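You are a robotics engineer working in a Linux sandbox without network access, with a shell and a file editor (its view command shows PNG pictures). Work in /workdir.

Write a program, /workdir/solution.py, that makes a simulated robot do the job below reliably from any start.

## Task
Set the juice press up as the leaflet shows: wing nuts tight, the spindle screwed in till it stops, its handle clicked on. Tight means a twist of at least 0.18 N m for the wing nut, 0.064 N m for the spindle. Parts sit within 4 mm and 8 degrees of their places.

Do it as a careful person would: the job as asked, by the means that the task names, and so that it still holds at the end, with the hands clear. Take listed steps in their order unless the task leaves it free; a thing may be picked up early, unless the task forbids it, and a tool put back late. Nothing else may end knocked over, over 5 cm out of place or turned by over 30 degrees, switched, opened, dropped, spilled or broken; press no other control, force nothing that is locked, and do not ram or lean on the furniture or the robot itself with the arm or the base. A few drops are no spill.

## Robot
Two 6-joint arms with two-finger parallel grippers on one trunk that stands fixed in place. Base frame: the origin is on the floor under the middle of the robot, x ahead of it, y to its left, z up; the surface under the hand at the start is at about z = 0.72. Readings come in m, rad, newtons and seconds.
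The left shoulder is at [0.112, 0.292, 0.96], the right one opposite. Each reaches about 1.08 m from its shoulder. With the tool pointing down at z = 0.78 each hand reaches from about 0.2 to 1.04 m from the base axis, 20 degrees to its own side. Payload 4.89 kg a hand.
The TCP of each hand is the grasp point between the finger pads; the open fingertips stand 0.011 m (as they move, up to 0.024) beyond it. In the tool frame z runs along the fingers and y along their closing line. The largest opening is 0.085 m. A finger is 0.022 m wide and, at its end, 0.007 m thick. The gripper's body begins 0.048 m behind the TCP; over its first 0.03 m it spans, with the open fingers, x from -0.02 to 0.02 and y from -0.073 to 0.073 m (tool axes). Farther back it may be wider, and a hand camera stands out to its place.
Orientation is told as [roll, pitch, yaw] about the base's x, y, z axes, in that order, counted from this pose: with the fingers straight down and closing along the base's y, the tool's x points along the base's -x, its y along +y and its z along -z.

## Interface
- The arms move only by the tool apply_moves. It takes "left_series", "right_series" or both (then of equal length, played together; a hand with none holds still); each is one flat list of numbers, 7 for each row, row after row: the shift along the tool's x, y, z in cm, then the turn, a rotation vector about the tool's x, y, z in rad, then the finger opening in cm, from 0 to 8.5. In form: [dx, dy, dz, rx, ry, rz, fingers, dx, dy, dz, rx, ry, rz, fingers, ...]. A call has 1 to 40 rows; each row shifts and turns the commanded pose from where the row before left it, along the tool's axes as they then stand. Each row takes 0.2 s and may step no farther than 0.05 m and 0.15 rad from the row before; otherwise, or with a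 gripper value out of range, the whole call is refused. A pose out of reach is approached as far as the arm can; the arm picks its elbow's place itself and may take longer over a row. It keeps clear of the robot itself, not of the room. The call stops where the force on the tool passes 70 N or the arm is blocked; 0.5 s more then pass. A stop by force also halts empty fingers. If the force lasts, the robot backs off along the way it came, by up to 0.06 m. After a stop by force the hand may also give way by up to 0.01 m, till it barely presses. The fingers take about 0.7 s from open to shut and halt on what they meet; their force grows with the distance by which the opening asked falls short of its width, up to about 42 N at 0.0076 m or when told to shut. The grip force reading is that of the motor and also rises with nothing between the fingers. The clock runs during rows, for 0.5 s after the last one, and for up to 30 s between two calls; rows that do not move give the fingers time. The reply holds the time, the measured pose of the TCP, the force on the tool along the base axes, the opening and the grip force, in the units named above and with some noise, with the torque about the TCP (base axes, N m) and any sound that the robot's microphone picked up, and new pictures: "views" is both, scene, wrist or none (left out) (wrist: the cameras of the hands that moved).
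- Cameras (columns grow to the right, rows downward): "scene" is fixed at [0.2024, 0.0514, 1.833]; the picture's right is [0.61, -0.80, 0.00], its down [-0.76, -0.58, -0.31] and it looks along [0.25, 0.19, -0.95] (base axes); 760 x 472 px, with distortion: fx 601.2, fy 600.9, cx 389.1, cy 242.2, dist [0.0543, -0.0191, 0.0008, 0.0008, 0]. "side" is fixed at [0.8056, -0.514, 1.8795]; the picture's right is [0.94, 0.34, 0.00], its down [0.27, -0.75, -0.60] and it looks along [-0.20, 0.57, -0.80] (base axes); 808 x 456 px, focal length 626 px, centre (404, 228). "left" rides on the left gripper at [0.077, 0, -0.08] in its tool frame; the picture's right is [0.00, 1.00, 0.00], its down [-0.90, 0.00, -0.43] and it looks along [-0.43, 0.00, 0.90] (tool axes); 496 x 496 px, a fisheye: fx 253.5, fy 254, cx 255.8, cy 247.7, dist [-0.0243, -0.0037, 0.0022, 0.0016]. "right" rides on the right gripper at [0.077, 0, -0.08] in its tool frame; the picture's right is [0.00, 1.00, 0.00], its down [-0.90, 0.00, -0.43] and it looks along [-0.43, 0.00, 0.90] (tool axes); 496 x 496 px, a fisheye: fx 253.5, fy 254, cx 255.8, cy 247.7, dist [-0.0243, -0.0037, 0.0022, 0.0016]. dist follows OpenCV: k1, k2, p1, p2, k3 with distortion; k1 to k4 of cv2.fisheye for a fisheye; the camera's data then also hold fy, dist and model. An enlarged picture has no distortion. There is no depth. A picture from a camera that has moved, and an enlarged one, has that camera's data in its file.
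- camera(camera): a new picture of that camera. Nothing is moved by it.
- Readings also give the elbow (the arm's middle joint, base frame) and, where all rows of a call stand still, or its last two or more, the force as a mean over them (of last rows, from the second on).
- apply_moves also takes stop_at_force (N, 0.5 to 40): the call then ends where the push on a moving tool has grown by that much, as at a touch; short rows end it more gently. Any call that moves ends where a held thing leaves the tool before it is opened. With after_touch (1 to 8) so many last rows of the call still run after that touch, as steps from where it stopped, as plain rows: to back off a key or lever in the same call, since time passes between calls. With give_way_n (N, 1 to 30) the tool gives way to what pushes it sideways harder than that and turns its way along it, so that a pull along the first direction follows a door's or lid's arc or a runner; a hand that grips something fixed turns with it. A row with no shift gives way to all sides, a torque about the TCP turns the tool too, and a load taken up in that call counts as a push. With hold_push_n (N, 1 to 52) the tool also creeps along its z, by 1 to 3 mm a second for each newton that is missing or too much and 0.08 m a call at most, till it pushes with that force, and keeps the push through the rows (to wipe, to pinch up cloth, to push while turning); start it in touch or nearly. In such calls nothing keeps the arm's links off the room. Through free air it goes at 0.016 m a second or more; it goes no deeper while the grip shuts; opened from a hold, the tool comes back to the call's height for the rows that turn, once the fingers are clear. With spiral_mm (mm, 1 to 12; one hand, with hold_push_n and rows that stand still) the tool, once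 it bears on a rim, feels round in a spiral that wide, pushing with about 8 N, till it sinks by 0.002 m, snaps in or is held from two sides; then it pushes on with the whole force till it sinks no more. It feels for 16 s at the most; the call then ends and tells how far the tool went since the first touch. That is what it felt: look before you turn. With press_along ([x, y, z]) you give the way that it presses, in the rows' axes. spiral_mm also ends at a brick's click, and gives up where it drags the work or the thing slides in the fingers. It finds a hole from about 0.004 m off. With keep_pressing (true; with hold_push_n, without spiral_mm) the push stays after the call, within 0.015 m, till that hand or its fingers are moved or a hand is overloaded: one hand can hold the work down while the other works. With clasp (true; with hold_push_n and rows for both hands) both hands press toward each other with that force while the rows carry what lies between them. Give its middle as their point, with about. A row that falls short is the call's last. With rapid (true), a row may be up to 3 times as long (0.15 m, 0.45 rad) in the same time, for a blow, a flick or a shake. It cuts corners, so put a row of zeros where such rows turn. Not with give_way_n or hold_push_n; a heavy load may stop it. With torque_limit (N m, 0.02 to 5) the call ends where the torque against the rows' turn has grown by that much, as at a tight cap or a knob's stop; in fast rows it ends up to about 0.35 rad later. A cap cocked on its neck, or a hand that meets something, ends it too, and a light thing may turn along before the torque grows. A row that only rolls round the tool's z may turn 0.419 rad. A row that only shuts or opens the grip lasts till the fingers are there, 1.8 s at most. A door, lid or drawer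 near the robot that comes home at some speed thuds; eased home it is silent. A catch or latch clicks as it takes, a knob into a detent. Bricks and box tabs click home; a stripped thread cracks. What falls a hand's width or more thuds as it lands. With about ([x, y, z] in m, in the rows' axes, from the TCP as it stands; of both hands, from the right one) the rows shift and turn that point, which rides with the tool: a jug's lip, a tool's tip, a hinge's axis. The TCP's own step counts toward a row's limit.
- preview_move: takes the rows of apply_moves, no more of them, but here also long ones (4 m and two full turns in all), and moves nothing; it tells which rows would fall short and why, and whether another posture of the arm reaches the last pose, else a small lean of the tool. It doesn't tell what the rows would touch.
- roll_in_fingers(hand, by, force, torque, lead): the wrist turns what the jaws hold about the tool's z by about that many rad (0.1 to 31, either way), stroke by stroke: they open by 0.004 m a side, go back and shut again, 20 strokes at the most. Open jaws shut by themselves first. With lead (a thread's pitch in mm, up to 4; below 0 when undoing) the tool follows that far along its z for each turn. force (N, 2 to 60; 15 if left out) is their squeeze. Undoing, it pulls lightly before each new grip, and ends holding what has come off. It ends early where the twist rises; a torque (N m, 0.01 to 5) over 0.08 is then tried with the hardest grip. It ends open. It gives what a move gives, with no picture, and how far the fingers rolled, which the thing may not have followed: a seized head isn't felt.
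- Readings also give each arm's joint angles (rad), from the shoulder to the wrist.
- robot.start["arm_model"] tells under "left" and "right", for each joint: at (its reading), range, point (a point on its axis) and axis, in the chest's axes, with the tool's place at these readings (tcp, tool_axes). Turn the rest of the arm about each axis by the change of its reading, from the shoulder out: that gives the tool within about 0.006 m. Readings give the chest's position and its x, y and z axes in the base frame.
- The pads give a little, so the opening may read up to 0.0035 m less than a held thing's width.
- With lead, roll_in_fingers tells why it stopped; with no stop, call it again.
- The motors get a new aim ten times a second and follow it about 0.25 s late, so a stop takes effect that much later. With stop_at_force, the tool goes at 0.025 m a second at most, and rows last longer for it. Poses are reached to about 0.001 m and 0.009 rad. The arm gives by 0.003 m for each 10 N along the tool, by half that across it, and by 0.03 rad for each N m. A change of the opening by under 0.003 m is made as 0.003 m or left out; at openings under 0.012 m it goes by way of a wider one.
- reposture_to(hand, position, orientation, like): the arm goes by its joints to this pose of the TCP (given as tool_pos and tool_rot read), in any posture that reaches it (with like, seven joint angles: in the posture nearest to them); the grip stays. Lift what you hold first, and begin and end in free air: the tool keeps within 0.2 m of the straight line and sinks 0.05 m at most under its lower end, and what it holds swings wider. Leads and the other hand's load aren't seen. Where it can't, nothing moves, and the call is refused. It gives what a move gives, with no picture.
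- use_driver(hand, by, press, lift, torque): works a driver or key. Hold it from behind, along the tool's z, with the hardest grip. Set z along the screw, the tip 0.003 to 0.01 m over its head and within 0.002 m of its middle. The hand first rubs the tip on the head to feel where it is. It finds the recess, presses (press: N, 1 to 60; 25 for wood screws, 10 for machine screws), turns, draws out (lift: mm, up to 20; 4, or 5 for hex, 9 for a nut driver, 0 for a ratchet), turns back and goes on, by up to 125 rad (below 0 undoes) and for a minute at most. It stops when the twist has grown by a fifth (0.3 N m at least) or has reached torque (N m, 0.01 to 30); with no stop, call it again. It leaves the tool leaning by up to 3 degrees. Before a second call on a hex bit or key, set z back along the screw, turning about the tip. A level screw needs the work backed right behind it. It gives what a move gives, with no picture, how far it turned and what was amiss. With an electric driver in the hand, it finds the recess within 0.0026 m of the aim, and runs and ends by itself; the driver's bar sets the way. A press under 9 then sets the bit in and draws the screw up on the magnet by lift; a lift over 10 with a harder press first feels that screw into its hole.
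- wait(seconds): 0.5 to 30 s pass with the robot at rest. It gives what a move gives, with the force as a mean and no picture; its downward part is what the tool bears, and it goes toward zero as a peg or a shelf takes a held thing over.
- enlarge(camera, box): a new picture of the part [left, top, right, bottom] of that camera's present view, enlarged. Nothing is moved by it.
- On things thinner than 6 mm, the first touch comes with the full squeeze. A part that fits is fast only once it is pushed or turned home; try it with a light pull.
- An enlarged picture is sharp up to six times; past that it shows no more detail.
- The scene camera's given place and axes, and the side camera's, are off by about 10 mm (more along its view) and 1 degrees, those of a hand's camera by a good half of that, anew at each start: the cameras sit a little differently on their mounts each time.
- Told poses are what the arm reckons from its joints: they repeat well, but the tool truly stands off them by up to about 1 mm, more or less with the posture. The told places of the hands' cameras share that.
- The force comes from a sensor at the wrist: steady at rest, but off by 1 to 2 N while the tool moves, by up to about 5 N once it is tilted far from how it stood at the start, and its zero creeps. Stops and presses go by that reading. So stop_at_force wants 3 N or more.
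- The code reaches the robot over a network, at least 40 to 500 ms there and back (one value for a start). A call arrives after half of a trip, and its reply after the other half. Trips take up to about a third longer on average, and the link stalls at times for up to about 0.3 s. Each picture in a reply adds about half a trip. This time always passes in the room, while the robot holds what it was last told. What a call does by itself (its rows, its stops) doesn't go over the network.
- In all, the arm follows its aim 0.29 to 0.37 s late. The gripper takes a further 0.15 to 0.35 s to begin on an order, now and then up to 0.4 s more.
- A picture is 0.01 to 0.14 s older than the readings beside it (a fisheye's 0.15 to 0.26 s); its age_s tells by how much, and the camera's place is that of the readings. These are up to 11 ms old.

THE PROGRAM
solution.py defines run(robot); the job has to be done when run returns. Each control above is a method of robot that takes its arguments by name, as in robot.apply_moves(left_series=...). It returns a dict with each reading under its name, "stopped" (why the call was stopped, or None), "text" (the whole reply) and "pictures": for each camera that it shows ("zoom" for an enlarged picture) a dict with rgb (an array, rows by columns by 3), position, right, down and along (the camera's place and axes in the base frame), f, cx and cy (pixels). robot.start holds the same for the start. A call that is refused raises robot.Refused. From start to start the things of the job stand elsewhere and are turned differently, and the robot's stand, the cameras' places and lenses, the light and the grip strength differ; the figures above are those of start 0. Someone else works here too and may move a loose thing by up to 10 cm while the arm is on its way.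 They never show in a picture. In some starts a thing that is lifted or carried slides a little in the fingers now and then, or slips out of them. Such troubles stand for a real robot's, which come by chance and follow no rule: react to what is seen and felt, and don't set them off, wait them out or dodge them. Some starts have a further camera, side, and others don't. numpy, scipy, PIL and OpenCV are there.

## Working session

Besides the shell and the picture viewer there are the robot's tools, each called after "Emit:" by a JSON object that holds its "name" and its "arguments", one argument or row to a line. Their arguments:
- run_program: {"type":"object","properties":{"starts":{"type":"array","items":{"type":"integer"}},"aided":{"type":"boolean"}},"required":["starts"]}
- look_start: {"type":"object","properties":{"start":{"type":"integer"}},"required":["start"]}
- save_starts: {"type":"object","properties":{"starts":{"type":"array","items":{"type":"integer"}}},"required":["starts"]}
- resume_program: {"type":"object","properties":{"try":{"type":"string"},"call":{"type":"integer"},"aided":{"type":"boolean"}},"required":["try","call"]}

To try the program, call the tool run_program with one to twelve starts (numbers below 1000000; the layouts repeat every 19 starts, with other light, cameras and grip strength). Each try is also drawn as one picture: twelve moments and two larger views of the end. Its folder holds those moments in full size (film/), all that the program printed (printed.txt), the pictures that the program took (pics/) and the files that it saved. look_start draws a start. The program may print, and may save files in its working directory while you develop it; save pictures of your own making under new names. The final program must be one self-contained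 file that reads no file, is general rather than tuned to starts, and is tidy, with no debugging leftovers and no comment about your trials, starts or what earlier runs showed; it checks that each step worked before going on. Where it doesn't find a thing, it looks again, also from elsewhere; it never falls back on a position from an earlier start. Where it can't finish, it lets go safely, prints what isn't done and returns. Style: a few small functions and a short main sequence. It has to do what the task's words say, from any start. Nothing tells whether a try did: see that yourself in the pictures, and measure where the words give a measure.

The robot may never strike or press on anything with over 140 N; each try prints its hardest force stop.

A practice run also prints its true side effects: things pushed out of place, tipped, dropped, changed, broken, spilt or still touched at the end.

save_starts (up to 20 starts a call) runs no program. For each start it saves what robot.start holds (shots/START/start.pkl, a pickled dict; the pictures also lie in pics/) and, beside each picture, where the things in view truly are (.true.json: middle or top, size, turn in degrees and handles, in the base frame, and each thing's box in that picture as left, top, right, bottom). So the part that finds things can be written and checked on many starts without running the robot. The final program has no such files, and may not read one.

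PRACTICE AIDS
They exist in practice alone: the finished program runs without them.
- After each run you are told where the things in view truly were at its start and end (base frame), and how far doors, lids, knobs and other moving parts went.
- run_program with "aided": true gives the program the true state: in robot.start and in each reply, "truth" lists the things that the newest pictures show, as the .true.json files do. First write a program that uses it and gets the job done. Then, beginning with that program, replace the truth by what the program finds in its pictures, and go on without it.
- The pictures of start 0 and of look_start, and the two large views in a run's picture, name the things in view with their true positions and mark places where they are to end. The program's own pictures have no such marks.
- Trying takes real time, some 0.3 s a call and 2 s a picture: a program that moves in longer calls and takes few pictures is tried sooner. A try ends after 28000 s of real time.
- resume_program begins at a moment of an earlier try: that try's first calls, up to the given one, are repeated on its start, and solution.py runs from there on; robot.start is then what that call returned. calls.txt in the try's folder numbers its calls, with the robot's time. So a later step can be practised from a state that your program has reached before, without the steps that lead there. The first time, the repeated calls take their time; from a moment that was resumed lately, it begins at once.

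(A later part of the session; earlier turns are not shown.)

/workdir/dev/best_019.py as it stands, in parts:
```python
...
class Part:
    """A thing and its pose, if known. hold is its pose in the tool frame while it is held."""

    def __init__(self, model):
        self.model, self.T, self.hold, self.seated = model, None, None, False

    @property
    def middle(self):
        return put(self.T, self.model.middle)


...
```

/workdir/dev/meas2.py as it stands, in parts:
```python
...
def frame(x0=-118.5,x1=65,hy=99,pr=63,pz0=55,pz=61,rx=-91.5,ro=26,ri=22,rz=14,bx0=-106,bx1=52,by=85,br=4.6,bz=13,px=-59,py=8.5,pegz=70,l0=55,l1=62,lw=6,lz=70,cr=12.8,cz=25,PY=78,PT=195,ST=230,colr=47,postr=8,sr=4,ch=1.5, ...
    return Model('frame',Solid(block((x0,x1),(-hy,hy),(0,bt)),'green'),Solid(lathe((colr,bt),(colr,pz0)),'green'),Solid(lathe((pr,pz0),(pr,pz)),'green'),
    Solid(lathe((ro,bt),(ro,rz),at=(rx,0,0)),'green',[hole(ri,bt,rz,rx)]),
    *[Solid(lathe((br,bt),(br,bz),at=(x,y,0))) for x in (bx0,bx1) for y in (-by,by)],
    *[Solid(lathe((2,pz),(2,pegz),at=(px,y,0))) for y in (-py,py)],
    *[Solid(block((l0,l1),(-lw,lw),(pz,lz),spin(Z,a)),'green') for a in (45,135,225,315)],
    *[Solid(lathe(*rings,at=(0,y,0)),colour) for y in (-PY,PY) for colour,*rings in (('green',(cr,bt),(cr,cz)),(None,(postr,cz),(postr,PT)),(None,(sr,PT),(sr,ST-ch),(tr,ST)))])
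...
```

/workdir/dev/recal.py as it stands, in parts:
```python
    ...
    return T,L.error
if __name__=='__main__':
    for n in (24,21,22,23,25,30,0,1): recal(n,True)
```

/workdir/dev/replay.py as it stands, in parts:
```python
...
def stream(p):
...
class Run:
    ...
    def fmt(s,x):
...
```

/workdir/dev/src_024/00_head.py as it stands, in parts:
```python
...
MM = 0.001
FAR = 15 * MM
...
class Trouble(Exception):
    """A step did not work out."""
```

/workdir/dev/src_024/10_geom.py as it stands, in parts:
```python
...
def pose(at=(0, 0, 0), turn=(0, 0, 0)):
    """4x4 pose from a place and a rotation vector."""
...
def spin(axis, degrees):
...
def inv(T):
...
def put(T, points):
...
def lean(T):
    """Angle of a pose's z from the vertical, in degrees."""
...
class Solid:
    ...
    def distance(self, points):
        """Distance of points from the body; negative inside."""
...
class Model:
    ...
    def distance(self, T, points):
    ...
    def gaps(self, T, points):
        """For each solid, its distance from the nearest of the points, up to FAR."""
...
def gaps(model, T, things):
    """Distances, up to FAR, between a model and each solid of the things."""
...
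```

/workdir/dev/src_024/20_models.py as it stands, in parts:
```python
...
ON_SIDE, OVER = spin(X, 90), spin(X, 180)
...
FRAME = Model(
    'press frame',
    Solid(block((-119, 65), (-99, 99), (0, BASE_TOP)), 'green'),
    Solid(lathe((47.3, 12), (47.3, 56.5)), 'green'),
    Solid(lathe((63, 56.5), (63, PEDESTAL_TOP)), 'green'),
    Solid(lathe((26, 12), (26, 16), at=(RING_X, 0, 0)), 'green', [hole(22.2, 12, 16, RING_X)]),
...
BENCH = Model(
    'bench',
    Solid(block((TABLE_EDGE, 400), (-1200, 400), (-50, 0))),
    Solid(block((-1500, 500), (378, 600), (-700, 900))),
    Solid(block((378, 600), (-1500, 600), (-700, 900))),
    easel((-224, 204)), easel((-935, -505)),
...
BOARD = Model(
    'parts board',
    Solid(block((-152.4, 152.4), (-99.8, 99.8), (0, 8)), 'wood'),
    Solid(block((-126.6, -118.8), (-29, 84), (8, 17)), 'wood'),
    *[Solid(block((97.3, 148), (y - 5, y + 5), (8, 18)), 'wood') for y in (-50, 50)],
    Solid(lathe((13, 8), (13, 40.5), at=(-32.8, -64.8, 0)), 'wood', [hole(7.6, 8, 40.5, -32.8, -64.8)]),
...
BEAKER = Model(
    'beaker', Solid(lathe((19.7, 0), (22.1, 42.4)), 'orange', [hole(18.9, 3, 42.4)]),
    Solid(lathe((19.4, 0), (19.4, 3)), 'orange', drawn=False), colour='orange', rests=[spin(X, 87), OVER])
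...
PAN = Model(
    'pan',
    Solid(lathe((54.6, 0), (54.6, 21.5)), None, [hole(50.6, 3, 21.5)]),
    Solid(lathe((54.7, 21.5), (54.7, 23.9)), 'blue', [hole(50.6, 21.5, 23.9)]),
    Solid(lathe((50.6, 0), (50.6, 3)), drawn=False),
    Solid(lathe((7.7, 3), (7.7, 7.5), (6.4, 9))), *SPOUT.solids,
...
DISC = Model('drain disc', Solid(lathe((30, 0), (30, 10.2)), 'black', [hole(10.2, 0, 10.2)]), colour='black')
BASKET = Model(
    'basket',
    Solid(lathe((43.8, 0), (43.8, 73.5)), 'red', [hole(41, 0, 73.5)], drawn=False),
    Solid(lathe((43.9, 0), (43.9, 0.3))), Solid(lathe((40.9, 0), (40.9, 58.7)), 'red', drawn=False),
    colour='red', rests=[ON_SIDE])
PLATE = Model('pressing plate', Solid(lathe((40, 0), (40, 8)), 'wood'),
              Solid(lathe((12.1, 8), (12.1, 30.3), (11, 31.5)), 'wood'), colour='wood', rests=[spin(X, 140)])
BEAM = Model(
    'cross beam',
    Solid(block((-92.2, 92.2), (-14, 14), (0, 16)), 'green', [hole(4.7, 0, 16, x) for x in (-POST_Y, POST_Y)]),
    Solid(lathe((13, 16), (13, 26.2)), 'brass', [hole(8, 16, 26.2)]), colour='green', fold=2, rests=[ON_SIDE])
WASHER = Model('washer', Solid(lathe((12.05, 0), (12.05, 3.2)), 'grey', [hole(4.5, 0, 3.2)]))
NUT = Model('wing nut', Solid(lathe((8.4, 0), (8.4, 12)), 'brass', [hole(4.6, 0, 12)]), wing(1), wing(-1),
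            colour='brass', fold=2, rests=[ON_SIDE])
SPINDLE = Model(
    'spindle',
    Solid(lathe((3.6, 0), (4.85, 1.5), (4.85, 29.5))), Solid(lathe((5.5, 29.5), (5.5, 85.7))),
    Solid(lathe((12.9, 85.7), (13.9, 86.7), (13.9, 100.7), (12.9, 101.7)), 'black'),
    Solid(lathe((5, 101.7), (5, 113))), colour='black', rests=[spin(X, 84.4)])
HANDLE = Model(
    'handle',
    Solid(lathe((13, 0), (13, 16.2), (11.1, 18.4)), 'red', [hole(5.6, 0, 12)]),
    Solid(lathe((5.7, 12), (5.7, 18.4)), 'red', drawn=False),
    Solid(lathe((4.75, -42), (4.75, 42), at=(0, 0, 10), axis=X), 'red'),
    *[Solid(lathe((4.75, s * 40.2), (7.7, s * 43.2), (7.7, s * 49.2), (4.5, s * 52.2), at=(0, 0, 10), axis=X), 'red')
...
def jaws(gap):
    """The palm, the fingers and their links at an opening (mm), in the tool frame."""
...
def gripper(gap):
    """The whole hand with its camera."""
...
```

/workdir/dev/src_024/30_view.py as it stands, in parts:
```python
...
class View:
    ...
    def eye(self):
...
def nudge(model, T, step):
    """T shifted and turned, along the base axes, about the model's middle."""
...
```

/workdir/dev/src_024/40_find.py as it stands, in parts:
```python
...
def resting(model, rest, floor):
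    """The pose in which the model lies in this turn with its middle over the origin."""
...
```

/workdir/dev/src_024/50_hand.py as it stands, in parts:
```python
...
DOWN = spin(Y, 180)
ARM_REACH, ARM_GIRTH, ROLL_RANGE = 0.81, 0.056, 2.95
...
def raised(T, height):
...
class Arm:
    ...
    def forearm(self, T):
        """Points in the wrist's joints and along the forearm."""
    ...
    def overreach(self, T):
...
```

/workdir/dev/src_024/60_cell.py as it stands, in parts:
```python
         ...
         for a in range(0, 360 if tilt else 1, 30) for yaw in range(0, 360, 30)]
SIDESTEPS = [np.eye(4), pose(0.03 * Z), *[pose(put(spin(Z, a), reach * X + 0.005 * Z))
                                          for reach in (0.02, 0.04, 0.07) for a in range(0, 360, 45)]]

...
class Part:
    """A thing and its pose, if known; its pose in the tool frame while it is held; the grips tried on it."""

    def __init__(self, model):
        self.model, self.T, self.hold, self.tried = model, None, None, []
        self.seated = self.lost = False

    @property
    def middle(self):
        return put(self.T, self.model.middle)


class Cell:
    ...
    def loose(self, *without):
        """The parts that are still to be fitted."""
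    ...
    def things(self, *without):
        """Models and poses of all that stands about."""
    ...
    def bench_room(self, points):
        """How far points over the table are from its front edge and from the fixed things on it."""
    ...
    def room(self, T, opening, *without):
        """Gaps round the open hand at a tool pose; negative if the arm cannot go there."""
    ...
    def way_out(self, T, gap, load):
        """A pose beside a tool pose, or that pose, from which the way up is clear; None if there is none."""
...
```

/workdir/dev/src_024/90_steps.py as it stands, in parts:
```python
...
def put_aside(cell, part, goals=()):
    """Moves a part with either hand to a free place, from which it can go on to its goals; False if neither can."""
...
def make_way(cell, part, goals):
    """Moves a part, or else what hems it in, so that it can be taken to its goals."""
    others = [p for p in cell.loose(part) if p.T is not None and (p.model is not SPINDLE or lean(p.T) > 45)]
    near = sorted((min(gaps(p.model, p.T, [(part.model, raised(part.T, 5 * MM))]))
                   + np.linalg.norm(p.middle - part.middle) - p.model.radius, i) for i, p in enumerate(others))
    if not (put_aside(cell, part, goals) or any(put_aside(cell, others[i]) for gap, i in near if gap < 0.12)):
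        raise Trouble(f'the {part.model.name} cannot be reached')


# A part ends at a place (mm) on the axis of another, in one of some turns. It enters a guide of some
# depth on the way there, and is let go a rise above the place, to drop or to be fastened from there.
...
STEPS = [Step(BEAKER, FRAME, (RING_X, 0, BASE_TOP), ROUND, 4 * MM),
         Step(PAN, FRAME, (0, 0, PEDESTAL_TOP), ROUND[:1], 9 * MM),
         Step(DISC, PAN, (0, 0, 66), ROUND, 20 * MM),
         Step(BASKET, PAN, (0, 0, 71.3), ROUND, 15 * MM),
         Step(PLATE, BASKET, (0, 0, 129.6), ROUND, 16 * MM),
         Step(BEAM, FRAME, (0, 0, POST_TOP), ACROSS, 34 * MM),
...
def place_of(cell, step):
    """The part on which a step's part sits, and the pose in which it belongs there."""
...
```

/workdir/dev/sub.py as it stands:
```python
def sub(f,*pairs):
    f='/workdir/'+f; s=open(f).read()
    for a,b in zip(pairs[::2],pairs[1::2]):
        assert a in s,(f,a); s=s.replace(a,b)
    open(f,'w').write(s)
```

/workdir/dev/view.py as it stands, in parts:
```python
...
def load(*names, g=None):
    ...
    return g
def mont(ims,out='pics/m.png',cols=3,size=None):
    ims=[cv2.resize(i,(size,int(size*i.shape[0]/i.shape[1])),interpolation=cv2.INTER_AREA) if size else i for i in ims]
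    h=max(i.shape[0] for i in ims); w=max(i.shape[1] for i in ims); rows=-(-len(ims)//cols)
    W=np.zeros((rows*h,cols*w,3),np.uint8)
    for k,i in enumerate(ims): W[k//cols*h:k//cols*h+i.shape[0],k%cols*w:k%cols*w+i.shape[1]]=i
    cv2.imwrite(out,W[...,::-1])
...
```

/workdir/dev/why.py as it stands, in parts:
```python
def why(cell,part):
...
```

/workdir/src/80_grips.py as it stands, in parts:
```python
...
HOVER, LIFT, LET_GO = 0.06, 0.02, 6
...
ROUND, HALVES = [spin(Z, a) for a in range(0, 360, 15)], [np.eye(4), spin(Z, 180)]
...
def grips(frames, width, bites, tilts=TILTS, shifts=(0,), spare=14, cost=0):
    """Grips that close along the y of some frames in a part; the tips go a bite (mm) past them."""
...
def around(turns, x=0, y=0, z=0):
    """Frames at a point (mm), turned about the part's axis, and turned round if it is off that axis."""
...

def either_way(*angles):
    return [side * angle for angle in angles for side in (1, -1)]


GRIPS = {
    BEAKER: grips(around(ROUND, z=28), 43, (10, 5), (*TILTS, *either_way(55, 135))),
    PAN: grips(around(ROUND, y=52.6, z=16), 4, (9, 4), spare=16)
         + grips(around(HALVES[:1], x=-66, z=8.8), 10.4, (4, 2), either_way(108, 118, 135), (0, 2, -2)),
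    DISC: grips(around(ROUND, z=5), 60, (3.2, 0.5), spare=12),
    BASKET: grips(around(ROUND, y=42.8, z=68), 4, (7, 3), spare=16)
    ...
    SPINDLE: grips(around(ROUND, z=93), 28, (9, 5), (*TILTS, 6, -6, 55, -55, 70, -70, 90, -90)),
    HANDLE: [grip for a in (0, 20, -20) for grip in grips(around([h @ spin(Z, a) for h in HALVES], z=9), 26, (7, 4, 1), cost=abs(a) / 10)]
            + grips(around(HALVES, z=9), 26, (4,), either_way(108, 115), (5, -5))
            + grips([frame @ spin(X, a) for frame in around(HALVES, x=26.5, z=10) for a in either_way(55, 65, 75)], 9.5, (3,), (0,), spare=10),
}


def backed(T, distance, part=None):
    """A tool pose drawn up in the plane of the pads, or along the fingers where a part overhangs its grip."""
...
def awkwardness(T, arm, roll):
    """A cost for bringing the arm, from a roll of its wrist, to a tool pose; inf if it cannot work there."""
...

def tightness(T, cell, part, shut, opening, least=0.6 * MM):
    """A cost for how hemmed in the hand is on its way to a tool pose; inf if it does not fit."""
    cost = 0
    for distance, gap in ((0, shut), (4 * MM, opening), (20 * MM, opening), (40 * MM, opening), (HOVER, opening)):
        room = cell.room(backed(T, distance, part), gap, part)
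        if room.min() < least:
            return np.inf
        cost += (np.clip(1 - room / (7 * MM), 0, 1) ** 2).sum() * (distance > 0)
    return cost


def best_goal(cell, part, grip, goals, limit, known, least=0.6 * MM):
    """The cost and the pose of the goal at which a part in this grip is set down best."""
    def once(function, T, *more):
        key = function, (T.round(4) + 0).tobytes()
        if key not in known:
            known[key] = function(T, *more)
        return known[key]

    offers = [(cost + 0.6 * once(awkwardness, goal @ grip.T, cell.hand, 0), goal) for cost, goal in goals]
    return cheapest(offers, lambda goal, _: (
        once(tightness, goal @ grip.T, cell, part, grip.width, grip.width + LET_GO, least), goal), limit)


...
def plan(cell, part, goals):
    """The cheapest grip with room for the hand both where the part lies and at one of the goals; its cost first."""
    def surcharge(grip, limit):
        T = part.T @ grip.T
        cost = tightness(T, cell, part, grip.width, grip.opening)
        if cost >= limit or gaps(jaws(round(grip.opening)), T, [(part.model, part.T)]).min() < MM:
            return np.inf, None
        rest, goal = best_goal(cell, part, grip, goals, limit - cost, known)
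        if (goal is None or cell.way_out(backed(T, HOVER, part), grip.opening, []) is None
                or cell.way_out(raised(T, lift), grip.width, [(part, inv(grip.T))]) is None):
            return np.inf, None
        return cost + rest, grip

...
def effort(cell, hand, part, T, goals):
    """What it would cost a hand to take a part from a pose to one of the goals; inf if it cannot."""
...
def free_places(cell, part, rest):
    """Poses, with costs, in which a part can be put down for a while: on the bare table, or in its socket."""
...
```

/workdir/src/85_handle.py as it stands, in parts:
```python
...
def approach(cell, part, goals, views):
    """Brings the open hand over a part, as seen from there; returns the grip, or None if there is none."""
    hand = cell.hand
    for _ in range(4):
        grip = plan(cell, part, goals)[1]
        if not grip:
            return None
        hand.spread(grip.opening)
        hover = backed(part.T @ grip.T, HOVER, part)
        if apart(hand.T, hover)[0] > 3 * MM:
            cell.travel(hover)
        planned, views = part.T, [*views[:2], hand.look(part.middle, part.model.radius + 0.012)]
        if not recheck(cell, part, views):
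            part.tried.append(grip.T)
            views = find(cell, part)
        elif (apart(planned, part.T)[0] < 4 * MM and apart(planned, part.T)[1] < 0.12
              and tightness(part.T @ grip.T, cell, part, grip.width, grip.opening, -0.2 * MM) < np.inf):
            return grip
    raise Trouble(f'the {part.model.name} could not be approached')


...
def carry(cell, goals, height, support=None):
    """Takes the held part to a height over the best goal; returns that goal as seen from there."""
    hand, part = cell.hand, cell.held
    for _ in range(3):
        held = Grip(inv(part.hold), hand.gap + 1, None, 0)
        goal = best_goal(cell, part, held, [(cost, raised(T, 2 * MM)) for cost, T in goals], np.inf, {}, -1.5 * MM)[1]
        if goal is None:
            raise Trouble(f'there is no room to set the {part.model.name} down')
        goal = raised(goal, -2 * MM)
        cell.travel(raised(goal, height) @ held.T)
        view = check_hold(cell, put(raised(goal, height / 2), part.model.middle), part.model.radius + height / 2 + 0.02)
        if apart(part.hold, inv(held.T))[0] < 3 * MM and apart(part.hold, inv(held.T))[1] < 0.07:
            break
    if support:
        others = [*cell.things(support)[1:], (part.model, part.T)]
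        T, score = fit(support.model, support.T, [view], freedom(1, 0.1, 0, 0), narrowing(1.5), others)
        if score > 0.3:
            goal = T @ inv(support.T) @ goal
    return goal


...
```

```bash
cd /workdir && export OMP_NUM_THREADS=1 OPENBLAS_NUM_THREADS=1 && cat >> dev/why.py <<'E'


def nearly(cell,part,n=8,grips_=None,maxlean=80):
    """grips with the best least gap; names what limits them"""
    out=[]
    for grip in grips_ or GRIPS[part.model]:
        A=part.T@grip.T
        if lean(A@DOWN)>maxlean or awkwardness(A,cell.hand,0)>1e9: continue
        w=[(gaps(jaws(round(grip.opening)), grip.T, [(part.model, np.eye(4))]).min()-.4*MM,'self')]
        for d,gap in((0,grip.width),(4*MM,grip.opening),(.02,grip.opening),(.04,grip.opening),(.06,grip.opening)):
            T=backed(A,d,part); G=gripper(round(gap)); skin=put(T,G.skin)
            for m,at in cell.things(part):
                a=m.distance(at,cell.hand.forearm(T)).min()-ARM_GIRTH
                if a<0: w.append((a,'arm-'+m.name.split()[-1]))
                if np.linalg.norm(put(at,m.middle)-put(T,G.middle))<m.radius+G.radius+FAR:
                    g=m.gaps(at,skin); w.append((min(g),f'{m.name.split()[-1]}#{np.argmin(g)}@{d*1e3:.0f}'))
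                    g=G.gaps(T,put(at,m.skin)); w.append((min(g),f'{m.name.split()[-1]}>h{np.argmin(g)}@{d*1e3:.0f}'))
            if min(w)[0]<-.012: break
        w.sort(); out.append((w[0][0],f"w{grip.width} c{grip.cost:.1f} lean{lean(A@DOWN):.0f}/{lean(grip.T@DOWN):.0f} "+' '.join(f'{b}:{a*1e3:.1f}' for a,b in w[:3])))
    return [s for _,s in sorted(out,reverse=True)[:n]]
E
cat > /tmp/a.py <<'E'
exec(open('/workdir/dev/replay.py').read())
exec(open('/workdir/dev/why.py').read())
R=Run('024_start56')
for c in (378,418):
    cell=R.cell(c,True)
    part=[p for p in cell.loose() if p.model is NUT][0]
    print(*nearly(cell,part,8,maxlean=50),sep='\n'); print()
E
python /tmp/a.py
```

```text
w34.4 c5.5 lean8/90 board#0@0:-0.3 spindle>h9@0:-0.0 spindle#3@0:1.0
w34.4 c6.0 lean16/98 board#0@0:-0.3 bench>h5@0:0.5 bench#6@0:0.9
w34.4 c6.0 lean16/98 board#0@0:-0.3 bench>h4@0:0.5 bench#6@0:0.9
w34.4 c5.8 lean8/90 board#0@0:-0.5 spindle>h9@0:-0.0 spindle#3@0:0.7
w37.6 c1.5 lean8/90 board#0@0:-0.8 board>h1@0:-0.7 spindle#2@0:-0.2
w37.6 c1.5 lean8/90 board#0@0:-0.8 board>h0@0:-0.7 spindle#2@0:-0.2
w37.6 c1.8 lean8/90 board#0@0:-0.9 board>h1@0:-0.7 spindle>h4@20:-0.6
w37.6 c1.8 lean8/90 board#0@0:-0.9 board>h0@0:-0.7 spindle>h5@20:-0.6

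w34.4 c5.8 lean6/90 spindle>h9@0:-0.8 bench>h5@0:-0.3 spindle#3@0:-0.1
w34.4 c5.5 lean6/90 spindle>h9@0:-0.8 spindle#2@4:-0.3 spindle#2@0:-0.2
w34.4 c6.0 lean15/98 bench>h5@0:-1.0 bench>h5@4:-0.6 bench#6@4:0.1
w34.4 c6.0 lean15/98 bench>h4@0:-1.0 bench>h4@4:-0.6 bench#6@4:0.1
w37.6 c2.0 lean15/99 bench>h4@4:-1.2 bench>h4@0:-0.7 spindle#2@0:-0.5
w37.6 c2.0 lean15/99 bench>h5@4:-1.2 bench>h5@0:-0.7 spindle#2@0:-0.5
w34.4 c5.5 lean15/98 bench#6@0:-1.6 bench>h5@0:-1.6 bench>h5@4:-0.9
w34.4 c5.5 lean15/98 bench#6@0:-1.6 bench>h4@0:-1.6 bench>h4@4:-0.9
```

```bash
cd /workdir && export OMP_NUM_THREADS=1 OPENBLAS_NUM_THREADS=1 && cat > /tmp/e.py <<'E'
exec(open('/workdir/dev/sub.py').read())
sub('src/60_cell.py', '''    """A thing and its pose, if known; its pose in the tool frame while it is held; the grips tried on it."""

    def __init__(self, model):
        self.model, self.T, self.hold, self.tried = model, None, None, []
''', '''    """A thing and its pose, if known.

    hold is its pose in the tool frame while it is held, tried are the grips tried on it, and margin
    is the least gap round the hand that takes it. It is lost from a fall until it is seen again.
    """

    def __init__(self, model):
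        self.model, self.T, self.hold, self.tried, self.margin = model, None, None, [], ROOMY
''', "SIDESTEPS = [", "ROOMY, BRUSHING = 0.6 * MM, -1.5 * MM\nSIDESTEPS = [")
sub('src/80_grips.py', "def tightness(T, cell, part, shut, opening, least=0.6 * MM):", "def tightness(T, cell, part, shut, opening, least):",
"        cost += (np.clip(1 - room / (7 * MM), 0, 1) ** 2).sum() * (distance > 0)",
"        cost += (np.clip(1 - room / (7 * MM), 0, 1) ** 2).sum() * (distance > 0) + max(ROOMY - room.min(), 0) / MM",
"limit, known, least=0.6 * MM):", "limit, known, least=ROOMY):",
"cost = tightness(T, cell, part, grip.width, grip.opening)", "cost = tightness(T, cell, part, grip.width, grip.opening, part.margin)")
sub('src/85_handle.py', "grip.opening, -0.2 * MM) < np.inf", "grip.opening, part.margin - 0.8 * MM) < np.inf", "np.inf, {}, -1.5 * MM)", "np.inf, {}, BRUSHING)")
sub('src/90_steps.py', '''    if not (put_aside(cell, part, goals) or any(put_aside(cell, others[i]) for gap, i in near if gap < 0.12)):
        raise Trouble(f'the {part.model.name} cannot be reached')
''', '''    if not (put_aside(cell, part, goals) or any(put_aside(cell, others[i]) for gap, i in near if gap < 0.12)):
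        if part.margin == BRUSHING:
            raise Trouble(f'the {part.model.name} cannot be reached')
        part.margin = BRUSHING
''')
E
python /tmp/e.py; cat > /tmp/a.py <<'E'
exec(open('/workdir/dev/replay.py').read())
exec(open('/workdir/dev/why.py').read())
R=Run('024_start56')
for c in (378,384,390,418,424):
    cell=R.cell(c,True)
    part=[p for p in cell.loose() if p.model is NUT][0]; part.margin=BRUSHING
    step=STEPS[9]; place=place_of(cell,step)[1]; goals=[(0,raised(place,step.rise)@u) for u in step.turns]
    t=time.time(); o=[R.fmt(part.T), plan(cell,part,goals)[0]]
    pl=free_places(cell,part,ON_SIDE)
    cost,g=plan(cell,part,pl); o+=[cost, g and (g.width,g.cost,round(lean(part.T@g.T@DOWN))), effort(cell,cell.right,part,part.T,pl), g and nearly(cell,part,1,[g])]
    print(*o, time.time()-t)
E
python /tmp/a.py; sed -n 284,300p all_truth.txt | cut -c1-160
```

```text
<-28.6,-356.2,8.8 l86.2 y164> inf 9.326819918238133 (37.6, 1.5, 8) inf ['w37.6 c1.5 lean8/90 board#0@0:-0.8 board>h1@0:-0.7 spindle#2@0:-0.2'] 4.105462074279785
<-28.4,-356.1,8.2 l83.5 y165> inf 11.07007825654576 (34.4, 5.5, 7) inf ['w34.4 c5.5 lean7/90 spindle>h9@0:-0.5 spindle#3@0:0.6 spindle#2@4:1.0'] 4.6587302684783936
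<-28.5,-356.3,8.0 l83.2 y165> inf 11.664357526981496 (34.4, 5.5, 7) inf ['w34.4 c5.5 lean7/90 spindle>h9@0:-0.6 bench#6@0:0.3 spindle#3@0:0.4'] 4.992953300476074
<-28.3,-355.9,9.2 l84.5 y165> inf 11.56968613394173 (34.4, 5.5, 6) inf ['w34.4 c5.5 lean6/90 spindle>h9@0:-0.8 spindle#2@4:-0.3 spindle#2@0:-0.2'] 4.61936092376709
<-28.3,-355.7,8.4 l84.4 y165> inf 12.186874354021153 (34.4, 5.5, 6) inf ['w34.4 c5.5 lean6/90 spindle>h9@0:-1.3 spindle#2@4:-0.2 spindle#2@0:-0.2'] 4.348361492156982
START 18 [0.3095, 0.4673, 1.1568] [0.3854, 0.0467, 1.1001] [0.0, -0.0001, 0.9601] ['scene', 'right', 'left', 'side']
    auger [0.49, -0.214, 0.76] [0.032, 0.032, 0.188] -96.0 90 [0.744, 0.776] 
    cone sieve [0.57, -0.164, 0.76] [0.054, 0.054, 0.088] 89.0 90 [0.733, 0.787] 
    cross beam [0.786, -0.045, 0.744] [0.184, 0.028, 0.026] 7.0 24 [0.72, 0.768] 
    drain disc [0.365, 0.121, 0.725] [0.059, 0.059, 0.01] 123.0 0 [0.72, 0.73] 
    juice beaker [0.434, 0.304, 0.741] [0.044, 0.043, 0.042] 15.0 0 [0.72, 0.762] 
    juice pan [0.663, 0.475, 0.732] [0.107, 0.134, 0.024] -123.0 0 [0.72, 0.744] 
    parts board [0.617, 0.022, 0.74] [0.2, 0.305, 0.04] -90.0 0 [0.72, 0.76] 
    press basket [0.352, 0.547, 0.757] [0.086, 0.086, 0.075] 143.0 0 [0.72, 0.795] 
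    press handle [0.349, 0.003, 0.729] [0.104, 0.025, 0.018] 142.0 0 [0.72, 0.738] 
    pressing plate [0.487, 0.434, 0.736] [0.078, 0.078, 0.032] 161.0 0 [0.72, 0.752] 
    spindle [0.585, -0.043, 0.784] [0.027, 0.027, 0.113] -90.0 0 [0.728, 0.841] 
    washer [0.495, 0.017, 0.738] [0.023, 0.023, 0.003] -90.0 0 [0.737, 0.74] 
    washer [0.495, 0.082, 0.738] [0.023, 0.023, 0.003] -90.0 0 [0.737, 0.74] 
    wing nut [0.536, 0.151, 0.73] [0.038, 0.016, 0.021] 88.0 87 [0.714, 0.745] 
    wing nut [0.6, -0.084, 0.729] [0.038, 0.016, 0.021] 165.0 84 [0.719, 0.739] 
```

```bash
cd /workdir && export OMP_NUM_THREADS=1 OPENBLAS_NUM_THREADS=1 && cat > dev/layouts.py <<'E'
exec(open('/workdir/dev/replay.py').read())
import os
def layouts():
    """layout -> list of (name, pose in base), from the surveys of earlier runs"""
    if os.path.exists('/workdir/dev/layouts.pkl'): return pickle.load(open('/workdir/dev/layouts.pkl','rb'))
    L={}
    for d in sorted(glob.glob('/workdir/runs/02[124]_start*')):
        s=int(d.split('start')[1])
        for c,t,k in stream(d+'/rec.pkl'):
            if t=='survey':
                if s%19 not in L or all(p[0] is not None for p in k['state']['parts']): L[s%19]=[p[0] for p in k['state']['parts']]
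                break
    pickle.dump(L,open('/workdir/dev/layouts.pkl','wb')); return L
E
cat > /tmp/a.py <<'E'
exec(open('/workdir/dev/layouts.py').read())
L=layouts(); print(sorted(L))
names='frame board beam pan basket plate beaker disc spindle handle nut nut washer washer'.split()
im=np.full((1000,900,3),255,np.uint8)
px=lambda p:(int(450-p[1]*1e3),int(450-p[0]*1e3))
col=dict(board=(200,170,120),beam=(0,130,0),pan=(0,0,255),basket=(160,0,0),plate=(170,120,40),beaker=(255,140,0),disc=(0,0,0),handle=(255,0,120),nut=(200,180,0),frame=(0,200,100))
Ms=[FRAME, BOARD, BEAM, PAN, BASKET, PLATE, BEAKER, DISC, SPINDLE, HANDLE, NUT, NUT, WASHER, WASHER]
for l,Ts in L.items():
    for n,m,T in zip(names,Ms,Ts):
        if T is None or n not in col: continue
        T=inv(Ts[0])@T
        if n in('frame','board','beam','handle'): cv2.polylines(im,[cv2.convexHull(np.array([px(p) for p in put(T,m.corners)]))],1,col[n],1)
        else: cv2.circle(im,px(put(T,m.middle)),7,col[n],-1)
for s in BENCH.solids: cv2.polylines(im,[cv2.convexHull(np.array([px(p) for p in s.corners]))],1,(128,128,128),1)
cv2.imwrite('pics/m.png',im[...,::-1])
print(sorted({(round(T[0][0,3],2),round(T[0][1,3],2)) for T in L.values()}))
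E
python /tmp/a.py
```

```text
[0, 1, 2, 3, 4, 5, 6, 7, 8, 9, 10, 11, 12, 13, 14, 15, 16, 17, 18]
[(np.float64(0.57), np.float64(0.26)), (np.float64(0.62), np.float64(0.21)), (np.float64(0.63), np.float64(0.26)), (np.float64(0.63), np.float64(0.31)), (np.float64(0.67), np.float64(0.21)), (np.float64(0.67), np.float64(0.26)), (np.float64(0.67), np.float64(0.31)), (np.float64(0.68), np.float64(0.21)), (np.float64(0.68), np.float64(0.31)), (np.float64(0.72), np.float64(0.21)), (np.float64(0.72), np.float64(0.26)), (np.float64(0.72), np.float64(0.36)), (np.float64(0.78), np.float64(0.21)), (np.float64(0.78), np.float64(0.26)), (np.float64(0.87), np.float64(0.21))]
```

View /workdir/pics/m.png

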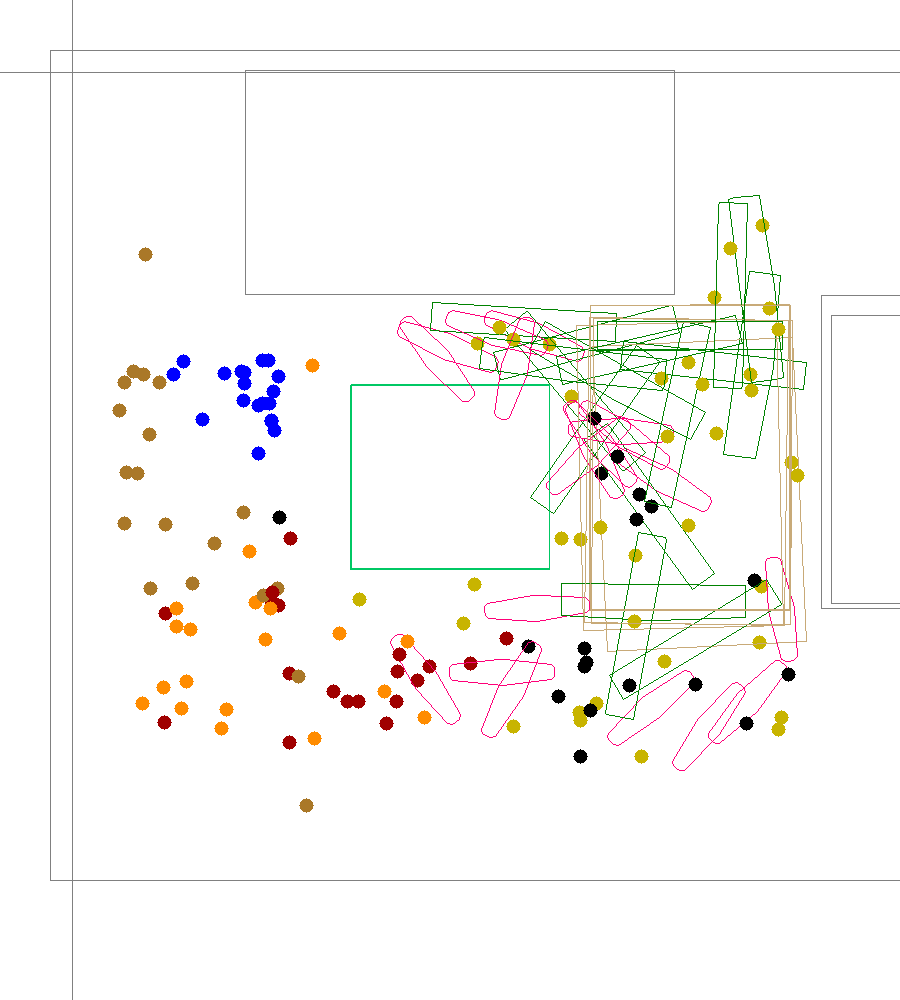

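```bash
cd /workdir && export OMP_NUM_THREADS=1 OPENBLAS_NUM_THREADS=1 && cat > dev/synth.py <<'E'
exec(open('/workdir/dev/layouts.py').read())
exec(open('/workdir/dev/why.py').read())
L=layouts(); R=Run('024_start50'); base=R.cell(60)
def drop(m,T,things,table):
    lo,hi=table-put(T,m.corners)[:,2].min(),table+.06-put(T,m.corners)[:,2].min()
    ok=lambda h: gaps(m,raised(T,h),things).min()>-.2*MM
    if ok(lo): return raised(T,lo)
    if not ok(hi): return None
    for _ in range(7):
        mid=(lo+hi)/2
        lo,hi=(lo,mid) if ok(mid) else (mid,hi)
    return raised(T,hi)
def settle(m,T,things,table):
    T=drop(m,T,things,table)
    if T is None or put(T,m.corners)[:,2].min()<table+.3*MM: return T
    for a in (12,12,6,3):
        c=[T]+[drop(m,nudge(m,T,np.r_[0,0,0,s*np.radians(a)*T[:3,k]]),things,table) for k in ((0,2) if m is NUT else (0,1)) for s in (1,-1)]
        T=min((t for t in c if t is not None),key=lambda t:put(t,m.middle)[2])
    return T
def scene(seed,idx,rest=None,area=None):
    rng=np.random.default_rng(seed); cell=base; m=cell.parts[idx].model
    Ts=L[rng.integers(19)]; F=L[rng.integers(19)][0]
    step=[s for s in STEPS if s.model is m][0]; k=STEPS.index(step)
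    for p,T in zip(cell.parts,Ts): p.T,p.seated,p.margin,p.tried,p.lost=(None if T is None else F@inv(Ts[0])@T),False,ROOMY,[],False
    cell.hand=cell.left; cell.held=None
    cell.left.T=cell.left.aim=pose((.45,F[1,3]-.1,1.1))@DOWN; cell.right.T=cell.right.aim=pose((.36,-.48,1.3))@DOWN
    for s in STEPS[:k]:
        p=next(p for p in cell.loose() if p.model is s.model); p.T=F@pose(np.array(s.at)*MM)@s.turns[0]; p.seated=True
    part=cell.parts[idx]
    for _ in range(50):
        o=L[rng.integers(19)]
        if o[idx] is None: continue
        xy=put(F@inv(o[0])@o[idx],m.middle)[:2]+rng.uniform(-1,1,2)*(area or .035)
        T=pose((*xy,0))@spin(Z,rng.uniform(0,360))@resting(m,(ON_SIDE if m is NUT else np.eye(4)) if rest is None else rest,cell.table)
        if cell.bench_room(put(T,m.skin)).min()<2*MM: continue
        th=[t for t in cell.things(part)[1:]]
        if m in (PAN,BASKET,BEAKER,PLATE) or rest is not None:
            if gaps(m,raised(T,MM),th).min()<5*MM: continue
        else: T=settle(m,T,th,cell.table)
        if T is not None and put(T,m.corners)[:,2].min()<cell.table+.019: break
    part.T=T; place=F@pose(np.array(step.at)*MM)
    return cell,part,[(0,raised(place,step.rise)@u) for u in step.turns]
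def movable(cell,part,tips=False):
    for turn in (part.model.tips if tips else sorted(part.model.rests,key=lambda r:abs(lean(r)-lean(part.T)))):
        pl=free_places(cell,part,turn)
        if effort(cell,cell.left,part,part.T,pl)<np.inf: return f'left l{lean(turn):.0f}'
        a=cell.left.T; cell.left.T=pose((.36,cell.frame.T[1,3]+.1,1.3))@DOWN
        e=effort(cell,cell.right,part,part.T,pl); cell.left.T=a
        if e<np.inf: return f'right l{lean(turn):.0f}'
def solve(cell,part,goals,depth=0):
    if plan(cell,part,goals)[1]: return 'direct'
    if w:=movable(cell,part,bool(part.model.tips) and lean(part.T)>60): return w
    others=[p for p in cell.loose(part) if p.T is not None and (p.model is not SPINDLE or lean(p.T)>45)]
    near=sorted((min(gaps(p.model,p.T,[(part.model,raised(part.T,5*MM))]))+np.linalg.norm(p.middle-part.middle)-p.model.radius,i) for i,p in enumerate(others))
    for gap,i in near:
        if gap<.12 and depth<3 and movable(cell,others[i]):
            others[i].T=None; return f'{others[i].model.name} away, '+solve(cell,part,goals,depth+1)
    if part.margin==BRUSHING: return 'NO'
    part.margin=BRUSHING; return 'brush '+solve(cell,part,goals,depth)
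if __name__=='__main__' and len(sys.argv)>2:
    for a in sys.argv[1:]:
        idx,n0,n1,*r=map(int,a.split(',')); C=collections.Counter(); t=time.time()
        for seed in range(n0,n1):
            cell,part,goals=scene(seed,idx,base.parts[idx].model.rests[r[0]] if r else None,.08 if r else None); w=solve(cell,part,goals); C[w]+=1; R.F=cell.frame.T
            if 'NO' in w: print(part.model.name,r,seed,R.fmt(part.T),cell.frame.T[:2,3],w,flush=True)
        print('==',part.model.name,r,dict(C),round(time.time()-t),flush=True)
E
timeout 570 python dev/synth.py 10,0,70 9,0,30 2>&1 | cut -c1-250
```

```text
wing nut [] 16 <89.5,-81.7,8.4 l90.0 y-136> [0.87 0.21] handle away, brush NO
== wing nut [] {'direct': 41, 'left l90': 25, 'handle away, brush NO': 1, 'handle away, brush left l90': 1, 'right l90': 2} 152
handle [] 5 <103.1,-12.7,5.2 l6.7 y19> [0.78 0.26] brush NO
== handle [] {'direct': 29, 'brush NO': 1} 18
```

```bash
cd /workdir && export OMP_NUM_THREADS=1 OPENBLAS_NUM_THREADS=1 && timeout 570 python dev/synth.py 2,0,60 3,0,40 4,0,40 5,0,40 6,0,40 7,0,50 9,30,120 2>&1 | cut -c1-250
```

```text
== cross beam [] {'direct': 60} 34
== pan [] {'direct': 40} 32
== basket [] {'direct': 40} 18
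== pressing plate [] {'direct': 40} 20
== beaker [] {'direct': 40} 9
== drain disc [] {'direct': 50} 126
handle [] 68 <7.3,-127.0,4.1 l18.2 y-10> [0.63 0.26] brush NO
handle [] 80 <83.8,11.8,0.0 l0.0 y-81> [0.72 0.36] brush NO
handle [] 89 <97.7,-98.3,0.0 l0.0 y-166> [0.87 0.21] brush NO
handle [] 95 <93.8,-92.4,5.2 l6.7 y148> [0.87 0.21] brush NO
== handle [] {'direct': 81, 'brush direct': 2, 'brush right l0': 1, 'right l0': 2, 'brush NO': 4} 44
```

```bash
cd /workdir && export OMP_NUM_THREADS=1 OPENBLAS_NUM_THREADS=1 && cat > /tmp/a.py <<'E'
import sys; sys.argv=sys.argv[:1]
exec(open('/workdir/dev/synth.py').read())
for idx,seed in [(9,5),(9,68),(9,80),(9,89),(9,95),(10,16)]:
    cell,part,goals=scene(seed,idx); R.F=cell.frame.T
    if idx==10: cell.parts[9].T=None
    print(seed,R.fmt(part.T),cell.frame.T[:2,3],{m.name:round(1000*min(gaps(part.model,raised(part.T,h*MM),[(m,T)]).min() for h in (7,14,20)),1) for m,T in cell.things(part) if m in (FRAME,BOARD,PAN,BENCH)})
    for hand in (cell.left,cell.right):
        cell.hand=hand; print(' ',hand.name,*nearly(cell,part,3),sep='\n     ')
E
python /tmp/a.py
```

```text
5 <103.1,-12.7,5.2 l6.7 y19> [0.78 0.26] {'bench': np.float64(8.6), 'press frame': np.float64(7.0), 'parts board': np.float64(15.0), 'pan': np.float64(14.0)}
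 
     left
     w26 c3.0 lean17/12 self:6.5 bench#0@0:8.4 frame>h1@40:11.8
     w26 c2.5 lean17/12 bench#0@0:5.5 self:6.6 bench#0@4:10.0
     w26 c2.0 lean17/12 bench#0@0:2.6 self:6.6 bench#0@4:7.1
 
     right
     w26 c2.0 lean41/45 basket#2@0:-21.4 frame>h7@0:-20.0 pan>h5@0:-19.6
     w26 c2.5 lean41/45 basket#2@0:-22.5 frame>h7@0:-20.0 pan>h5@0:-19.6
     w26 c3.0 lean41/45 basket#2@0:-24.3 frame>h7@0:-20.0 pan>h5@0:-19.6
68 <7.3,-127.0,4.1 l18.2 y-10> [0.63 0.26] {'bench': np.float64(7.0), 'press frame': np.float64(13.6), 'parts board': np.float64(1.3), 'pan': np.float64(15.0)}
 
     left
     w26 c3.0 lean20/12 board#0@0:-2.7 board#0@4:-1.3 board>h0@0:-0.4
     w26 c0.5 lean36/35 board#0@4:-3.5 board#0@0:-3.4 bench#0@0:-2.5
     w26 c3.0 lean36/24 board#0@4:-3.6 board#0@0:-3.5 bench#0@0:0.4
 
     right
     w26 c3.0 lean16/12 board#0@0:-2.3 board>h1@0:-0.2 board#0@4:0.7
     w26 c3.0 lean16/12 board#0@0:-2.3 board>h0@0:-0.2 board#0@4:0.7
     w26 c3.0 lean20/12 board#0@0:-2.7 board#0@4:-1.3 board>h1@0:-0.4
80 <83.8,11.8,0.0 l0.0 y-81> [0.72 0.36] {'bench': np.float64(7.0), 'press frame': np.float64(3.5), 'parts board': np.float64(15.0), 'pan': np.float64(15.0)}
 
     left
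     w26 c3.0 lean45/45 frame>h3@40:-6.0 frame#0@4:-5.4 frame#0@0:-5.1
     w26 c3.0 lean45/45 frame>h2@40:-6.0 frame#0@4:-5.4 frame#0@0:-5.1
     w26 c2.5 lean45/45 frame>h3@40:-6.4 frame#0@4:-4.9 frame#0@0:-4.8
 
     right
89 <97.7,-98.3,0.0 l0.0 y-166> [0.87 0.21] {'bench': np.float64(7.0), 'press frame': np.float64(3.0), 'parts board': np.float64(15.0), 'pan': np.float64(15.0)}
 
     left
     w26 c3.0 lean45/45 frame#15@60:-5.0 frame#15@40:-5.0 frame#15@20:-5.0
     w26 c3.0 lean45/45 frame#15@60:-5.0 frame#15@40:-5.0 frame#15@20:-5.0
     w26 c2.5 lean45/45 arm-basket:-6.2 arm-basket:-6.2 arm-basket:-6.2
 
     right
     w26 c2.5 lean45/45 frame#15@60:-4.7 frame#15@40:-4.7 frame#15@20:-4.7
     w26 c3.0 lean45/45 frame#15@60:-5.0 frame#15@40:-5.0 frame#15@20:-5.0
     w26 c2.0 lean45/45 arm-bench:-5.7 frame#15@60:-5.0 frame#15@40:-5.0
95 <93.8,-92.4,5.2 l6.7 y148> [0.87 0.21] {'bench': np.float64(9.3), 'press frame': np.float64(7.0), 'parts board': np.float64(15.0), 'pan': np.float64(15.0)}
 
     left
     w26 c3.0 lean17/24 arm-nut:-23.5 arm-nut:-23.3 arm-beam:-19.7
     w26 c2.5 lean17/24 arm-nut:-26.2 arm-nut:-25.1 arm-beam:-20.6
     w26 c2.0 lean17/24 arm-nut:-29.0 arm-nut:-26.8 arm-frame:-22.6
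 
     right
     w9.5 c0.0 lean52/55 arm-bench:-17.1 frame#0@0:-5.6 frame>h3@0:-3.8
     w9.5 c0.0 lean52/55 arm-bench:-17.1 frame#0@0:-5.6 frame>h2@0:-3.8
     w9.5 c0.0 lean62/65 arm-bench:-67.2 arm-board:-20.4 frame>h3@0:-5.8
16 <89.5,-81.7,8.4 l90.0 y-136> [0.87 0.21] {'bench': np.float64(7.0), 'press frame': np.float64(5.8), 'parts board': np.float64(15.0), 'pan': np.float64(15.0)}
 
     left
     w21 c4.8 lean24/90 arm-beam:-16.9 frame>h5@0:-8.3 frame#0@0:-5.4
     w21 c4.8 lean24/90 arm-beam:-16.9 frame>h4@0:-8.3 frame#0@0:-5.4
     w21 c4.3 lean24/90 arm-beam:-17.3 frame>h5@0:-7.2 frame#0@0:-4.9
 
     right
```

```bash
cd /workdir && export OMP_NUM_THREADS=1 OPENBLAS_NUM_THREADS=1 && cat > /tmp/e.py <<'E'
exec(open('/workdir/dev/sub.py').read())
sub('src/80_grips.py', """            + grips(around(HALVES, z=9), 26, (4,), either_way(108, 115), (5, -5))
""", """            + grips(around(HALVES, x=26.5, z=10), 9.5, (6, 3), cost=4)
            + grips([frame @ spin(Z, a) for frame in around(HALVES, x=46.2, z=10) for a in (0, 15, -15)], 15.4, (6, 3), cost=6)
            + grips(around(HALVES, z=9), 26, (4,), either_way(108, 115), (5, -5))
""")
E
python /tmp/e.py; cat > /tmp/a.py <<'E'
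import sys; sys.argv=sys.argv[:1]
exec(open('/workdir/dev/synth.py').read())
for idx,seed in [(9,5),(9,68),(9,80),(9,89),(9,95)]:
    cell,part,goals=scene(seed,idx); R.F=cell.frame.T
    print(seed,solve(cell,part,goals))
cell,part,goals=scene(5,9)
for grip in GRIPS[HANDLE]:
    T=part.T@grip.T
    if awkwardness(T,cell.hand,0)<1e9 and tightness(T,cell,part,grip.width,grip.opening,ROOMY)<1e9:
        print(grip.width,round(lean(T@DOWN)),cell.way_out(backed(T,HOVER,part),grip.opening,[]) is None, cell.way_out(raised(T,LIFT),grip.width,[(part,inv(grip.T))]) is None, round(cell.hand.overreach(T),3), best_goal(cell,part,grip,goals,np.inf,{})[0])
E
python /tmp/a.py | head -30
```

```text
5 brush NO
68 brush direct
80 brush NO
89 brush NO
95 brush NO
26 17 False True -0.014 0.22952215813539673
26 17 False True -0.013 0.22943116201313302
26 17 False True -0.012 0.2293402461453225
```

```bash
cd /workdir && export OMP_NUM_THREADS=1 OPENBLAS_NUM_THREADS=1 && cat > /tmp/e.py <<'E'
exec(open('/workdir/dev/sub.py').read())
s=open('src/80_grips.py').read()
a=s.index("    HANDLE: [grip for"); b=s.index("}\n",a)
s=s[:a]+'''    HANDLE: [grip for a in (0, 20, -20)
             for grip in grips(around([h @ spin(Z, a) for h in HALVES], z=9), 26, (7, 4, 1), cost=abs(a) / 10)]
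            + grips(around(HALVES, z=9), 26, (4,), either_way(108, 115), (5, -5))
            + bar_grips(26.5, 9.5, 4) + bar_grips(46.2, 15.4, 6),
'''+s[b:]
s=s.replace('''def either_way(''','''def bar_grips(x, width, cost):
    frames = [frame @ spin(X, a) for frame in around(HALVES, x=x, z=10) for a in (0, *either_way(15, 30, 45, 60, 75))]
    return grips(frames, width, (6, 3), (0, *either_way(20, 40)), spare=10, cost=cost)


def either_way(''')
open('src/80_grips.py','w').write(s)
sub('src/60_cell.py','for reach in (0.02, 0.04, 0.07)','for reach in (0.02, 0.04, 0.07, 0.12)')
E
python /tmp/e.py; cat > /tmp/a.py <<'E'
import sys; sys.argv=sys.argv[:1]
exec(open('/workdir/dev/synth.py').read())
for idx,seed in [(9,5),(9,68),(9,80),(9,89),(9,95)]:
    cell,part,goals=scene(seed,idx); R.F=cell.frame.T; t=time.time()
    w=solve(cell,part,goals); print(seed,w,time.time()-t)
    if 'NO' in w:
      for hand in (cell.left,cell.right):
        cell.hand=hand; print(' ',hand.name,*nearly(cell,part,2),sep='\n     ')
E
python /tmp/a.py | head -30
```

```text
5 brush NO 13.505073547363281
 
     left
     w26 c3.0 lean17/12 self:6.5 bench#0@0:8.4 frame>h1@40:11.8
     w26 c2.5 lean17/12 bench#0@0:5.5 self:6.6 bench#0@4:10.0
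 
     right
     w15.4 c6.0 lean49/48 frame>h5@0:-5.8 frame#0@0:-5.7 frame#0@4:-5.5
     w15.4 c6.0 lean49/48 frame>h4@0:-5.8 frame#0@0:-5.7 frame#0@4:-5.5
68 direct 1.6708340644836426
80 brush NO 4.781893968582153
 
     left
     w9.5 c4.5 lean36/36 bench#0@0:-2.0 bench#0@4:-1.1 frame#0@0:-0.9
     w9.5 c4.5 lean36/36 bench#0@0:-2.0 bench#0@4:-1.1 frame#0@0:-0.9
 
     right
     w15.4 c6.5 lean48/48 frame>h7@0:-23.5 basket#2@0:-11.6 pan>h6@0:-9.4
     w15.4 c6.0 lean48/48 frame>h7@0:-24.6 basket#2@0:-12.6 pan>h6@0:-9.4
89 brush NO 2.837611436843872
 
     left
     w15.4 c6.5 lean42/42 frame#0@0:-4.0 frame#15@4:-3.3 frame>h4@4:-3.1
     w15.4 c6.5 lean42/42 frame#0@0:-4.0 frame#15@4:-3.3 frame>h5@4:-3.1
 
     right
     w15.4 c6.5 lean36/36 bench#0@0:-3.2 bench#0@4:-1.9 frame>h1@0:-0.8
     w15.4 c6.5 lean36/36 bench#0@0:-3.2 bench#0@4:-1.9 frame>h0@0:-0.8
95 brush NO 2.6740880012512207
 
```

```bash
cd /workdir && export OMP_NUM_THREADS=1 OPENBLAS_NUM_THREADS=1 && cat > /tmp/a.py <<'E'
import sys; sys.argv=sys.argv[:1]
exec(open('/workdir/dev/synth.py').read())
for idx,seed in [(9,5),(9,80),(9,89),(9,95),(10,16)]:
    cell,part,goals=scene(seed,idx); R.F=cell.frame.T; t=time.time()
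    for p in cell.parts[2:]:
        if p is not part: p.T=None
    w=movable(cell,part); part.margin=BRUSHING; print(seed,w,movable(cell,part),time.time()-t)
E
python /tmp/a.py | head -30
```

```text
5 left l0 left l0 0.6778600215911865
80 left l0 left l0 2.5685782432556152
89 None None 3.8994696140289307
95 left l0 left l0 1.0506539344787598
16 None None 2.065103530883789
```

```bash
cd /workdir && export OMP_NUM_THREADS=1 OPENBLAS_NUM_THREADS=1; timeout 570 python dev/synth.py 8,0,12,1 9,0,10,1 9,0,8,2 6,0,8,1 6,0,8,2 5,0,8,1 4,0,8,1 3,0,8,1 2,0,8,1 2>&1 | grep == | cut -c1-250
```

```text
== spindle [1] {'brush NO': 6, 'brush right l84': 1, 'handle away, brush NO': 1, 'handle away, brush direct': 1, 'handle away, brush left l84': 1, 'left l84': 1, 'right l84': 1} 10
== handle [1] {'brush NO': 7, 'left l60': 2, 'right l60': 1} 3
== handle [2] {'direct': 8} 10
== beaker [1] {'left l87': 4, 'brush NO': 1, 'direct': 2, 'basket away, direct': 1} 6
== beaker [2] {'left l180': 8} 3
== pressing plate [1] {'brush NO': 8} 4
== basket [1] {'direct': 6, 'brush NO': 1, 'pressing plate away, brush NO': 1} 44
== pan [1] {'pressing plate away, brush NO': 2, 'brush NO': 5, 'pressing plate away, drain disc away, brush NO': 1} 6
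== cross beam [1] {'direct': 4, 'brush NO': 1, 'wing nut away, brush NO': 1, 'washer away, washer away, brush NO': 2} 26
```

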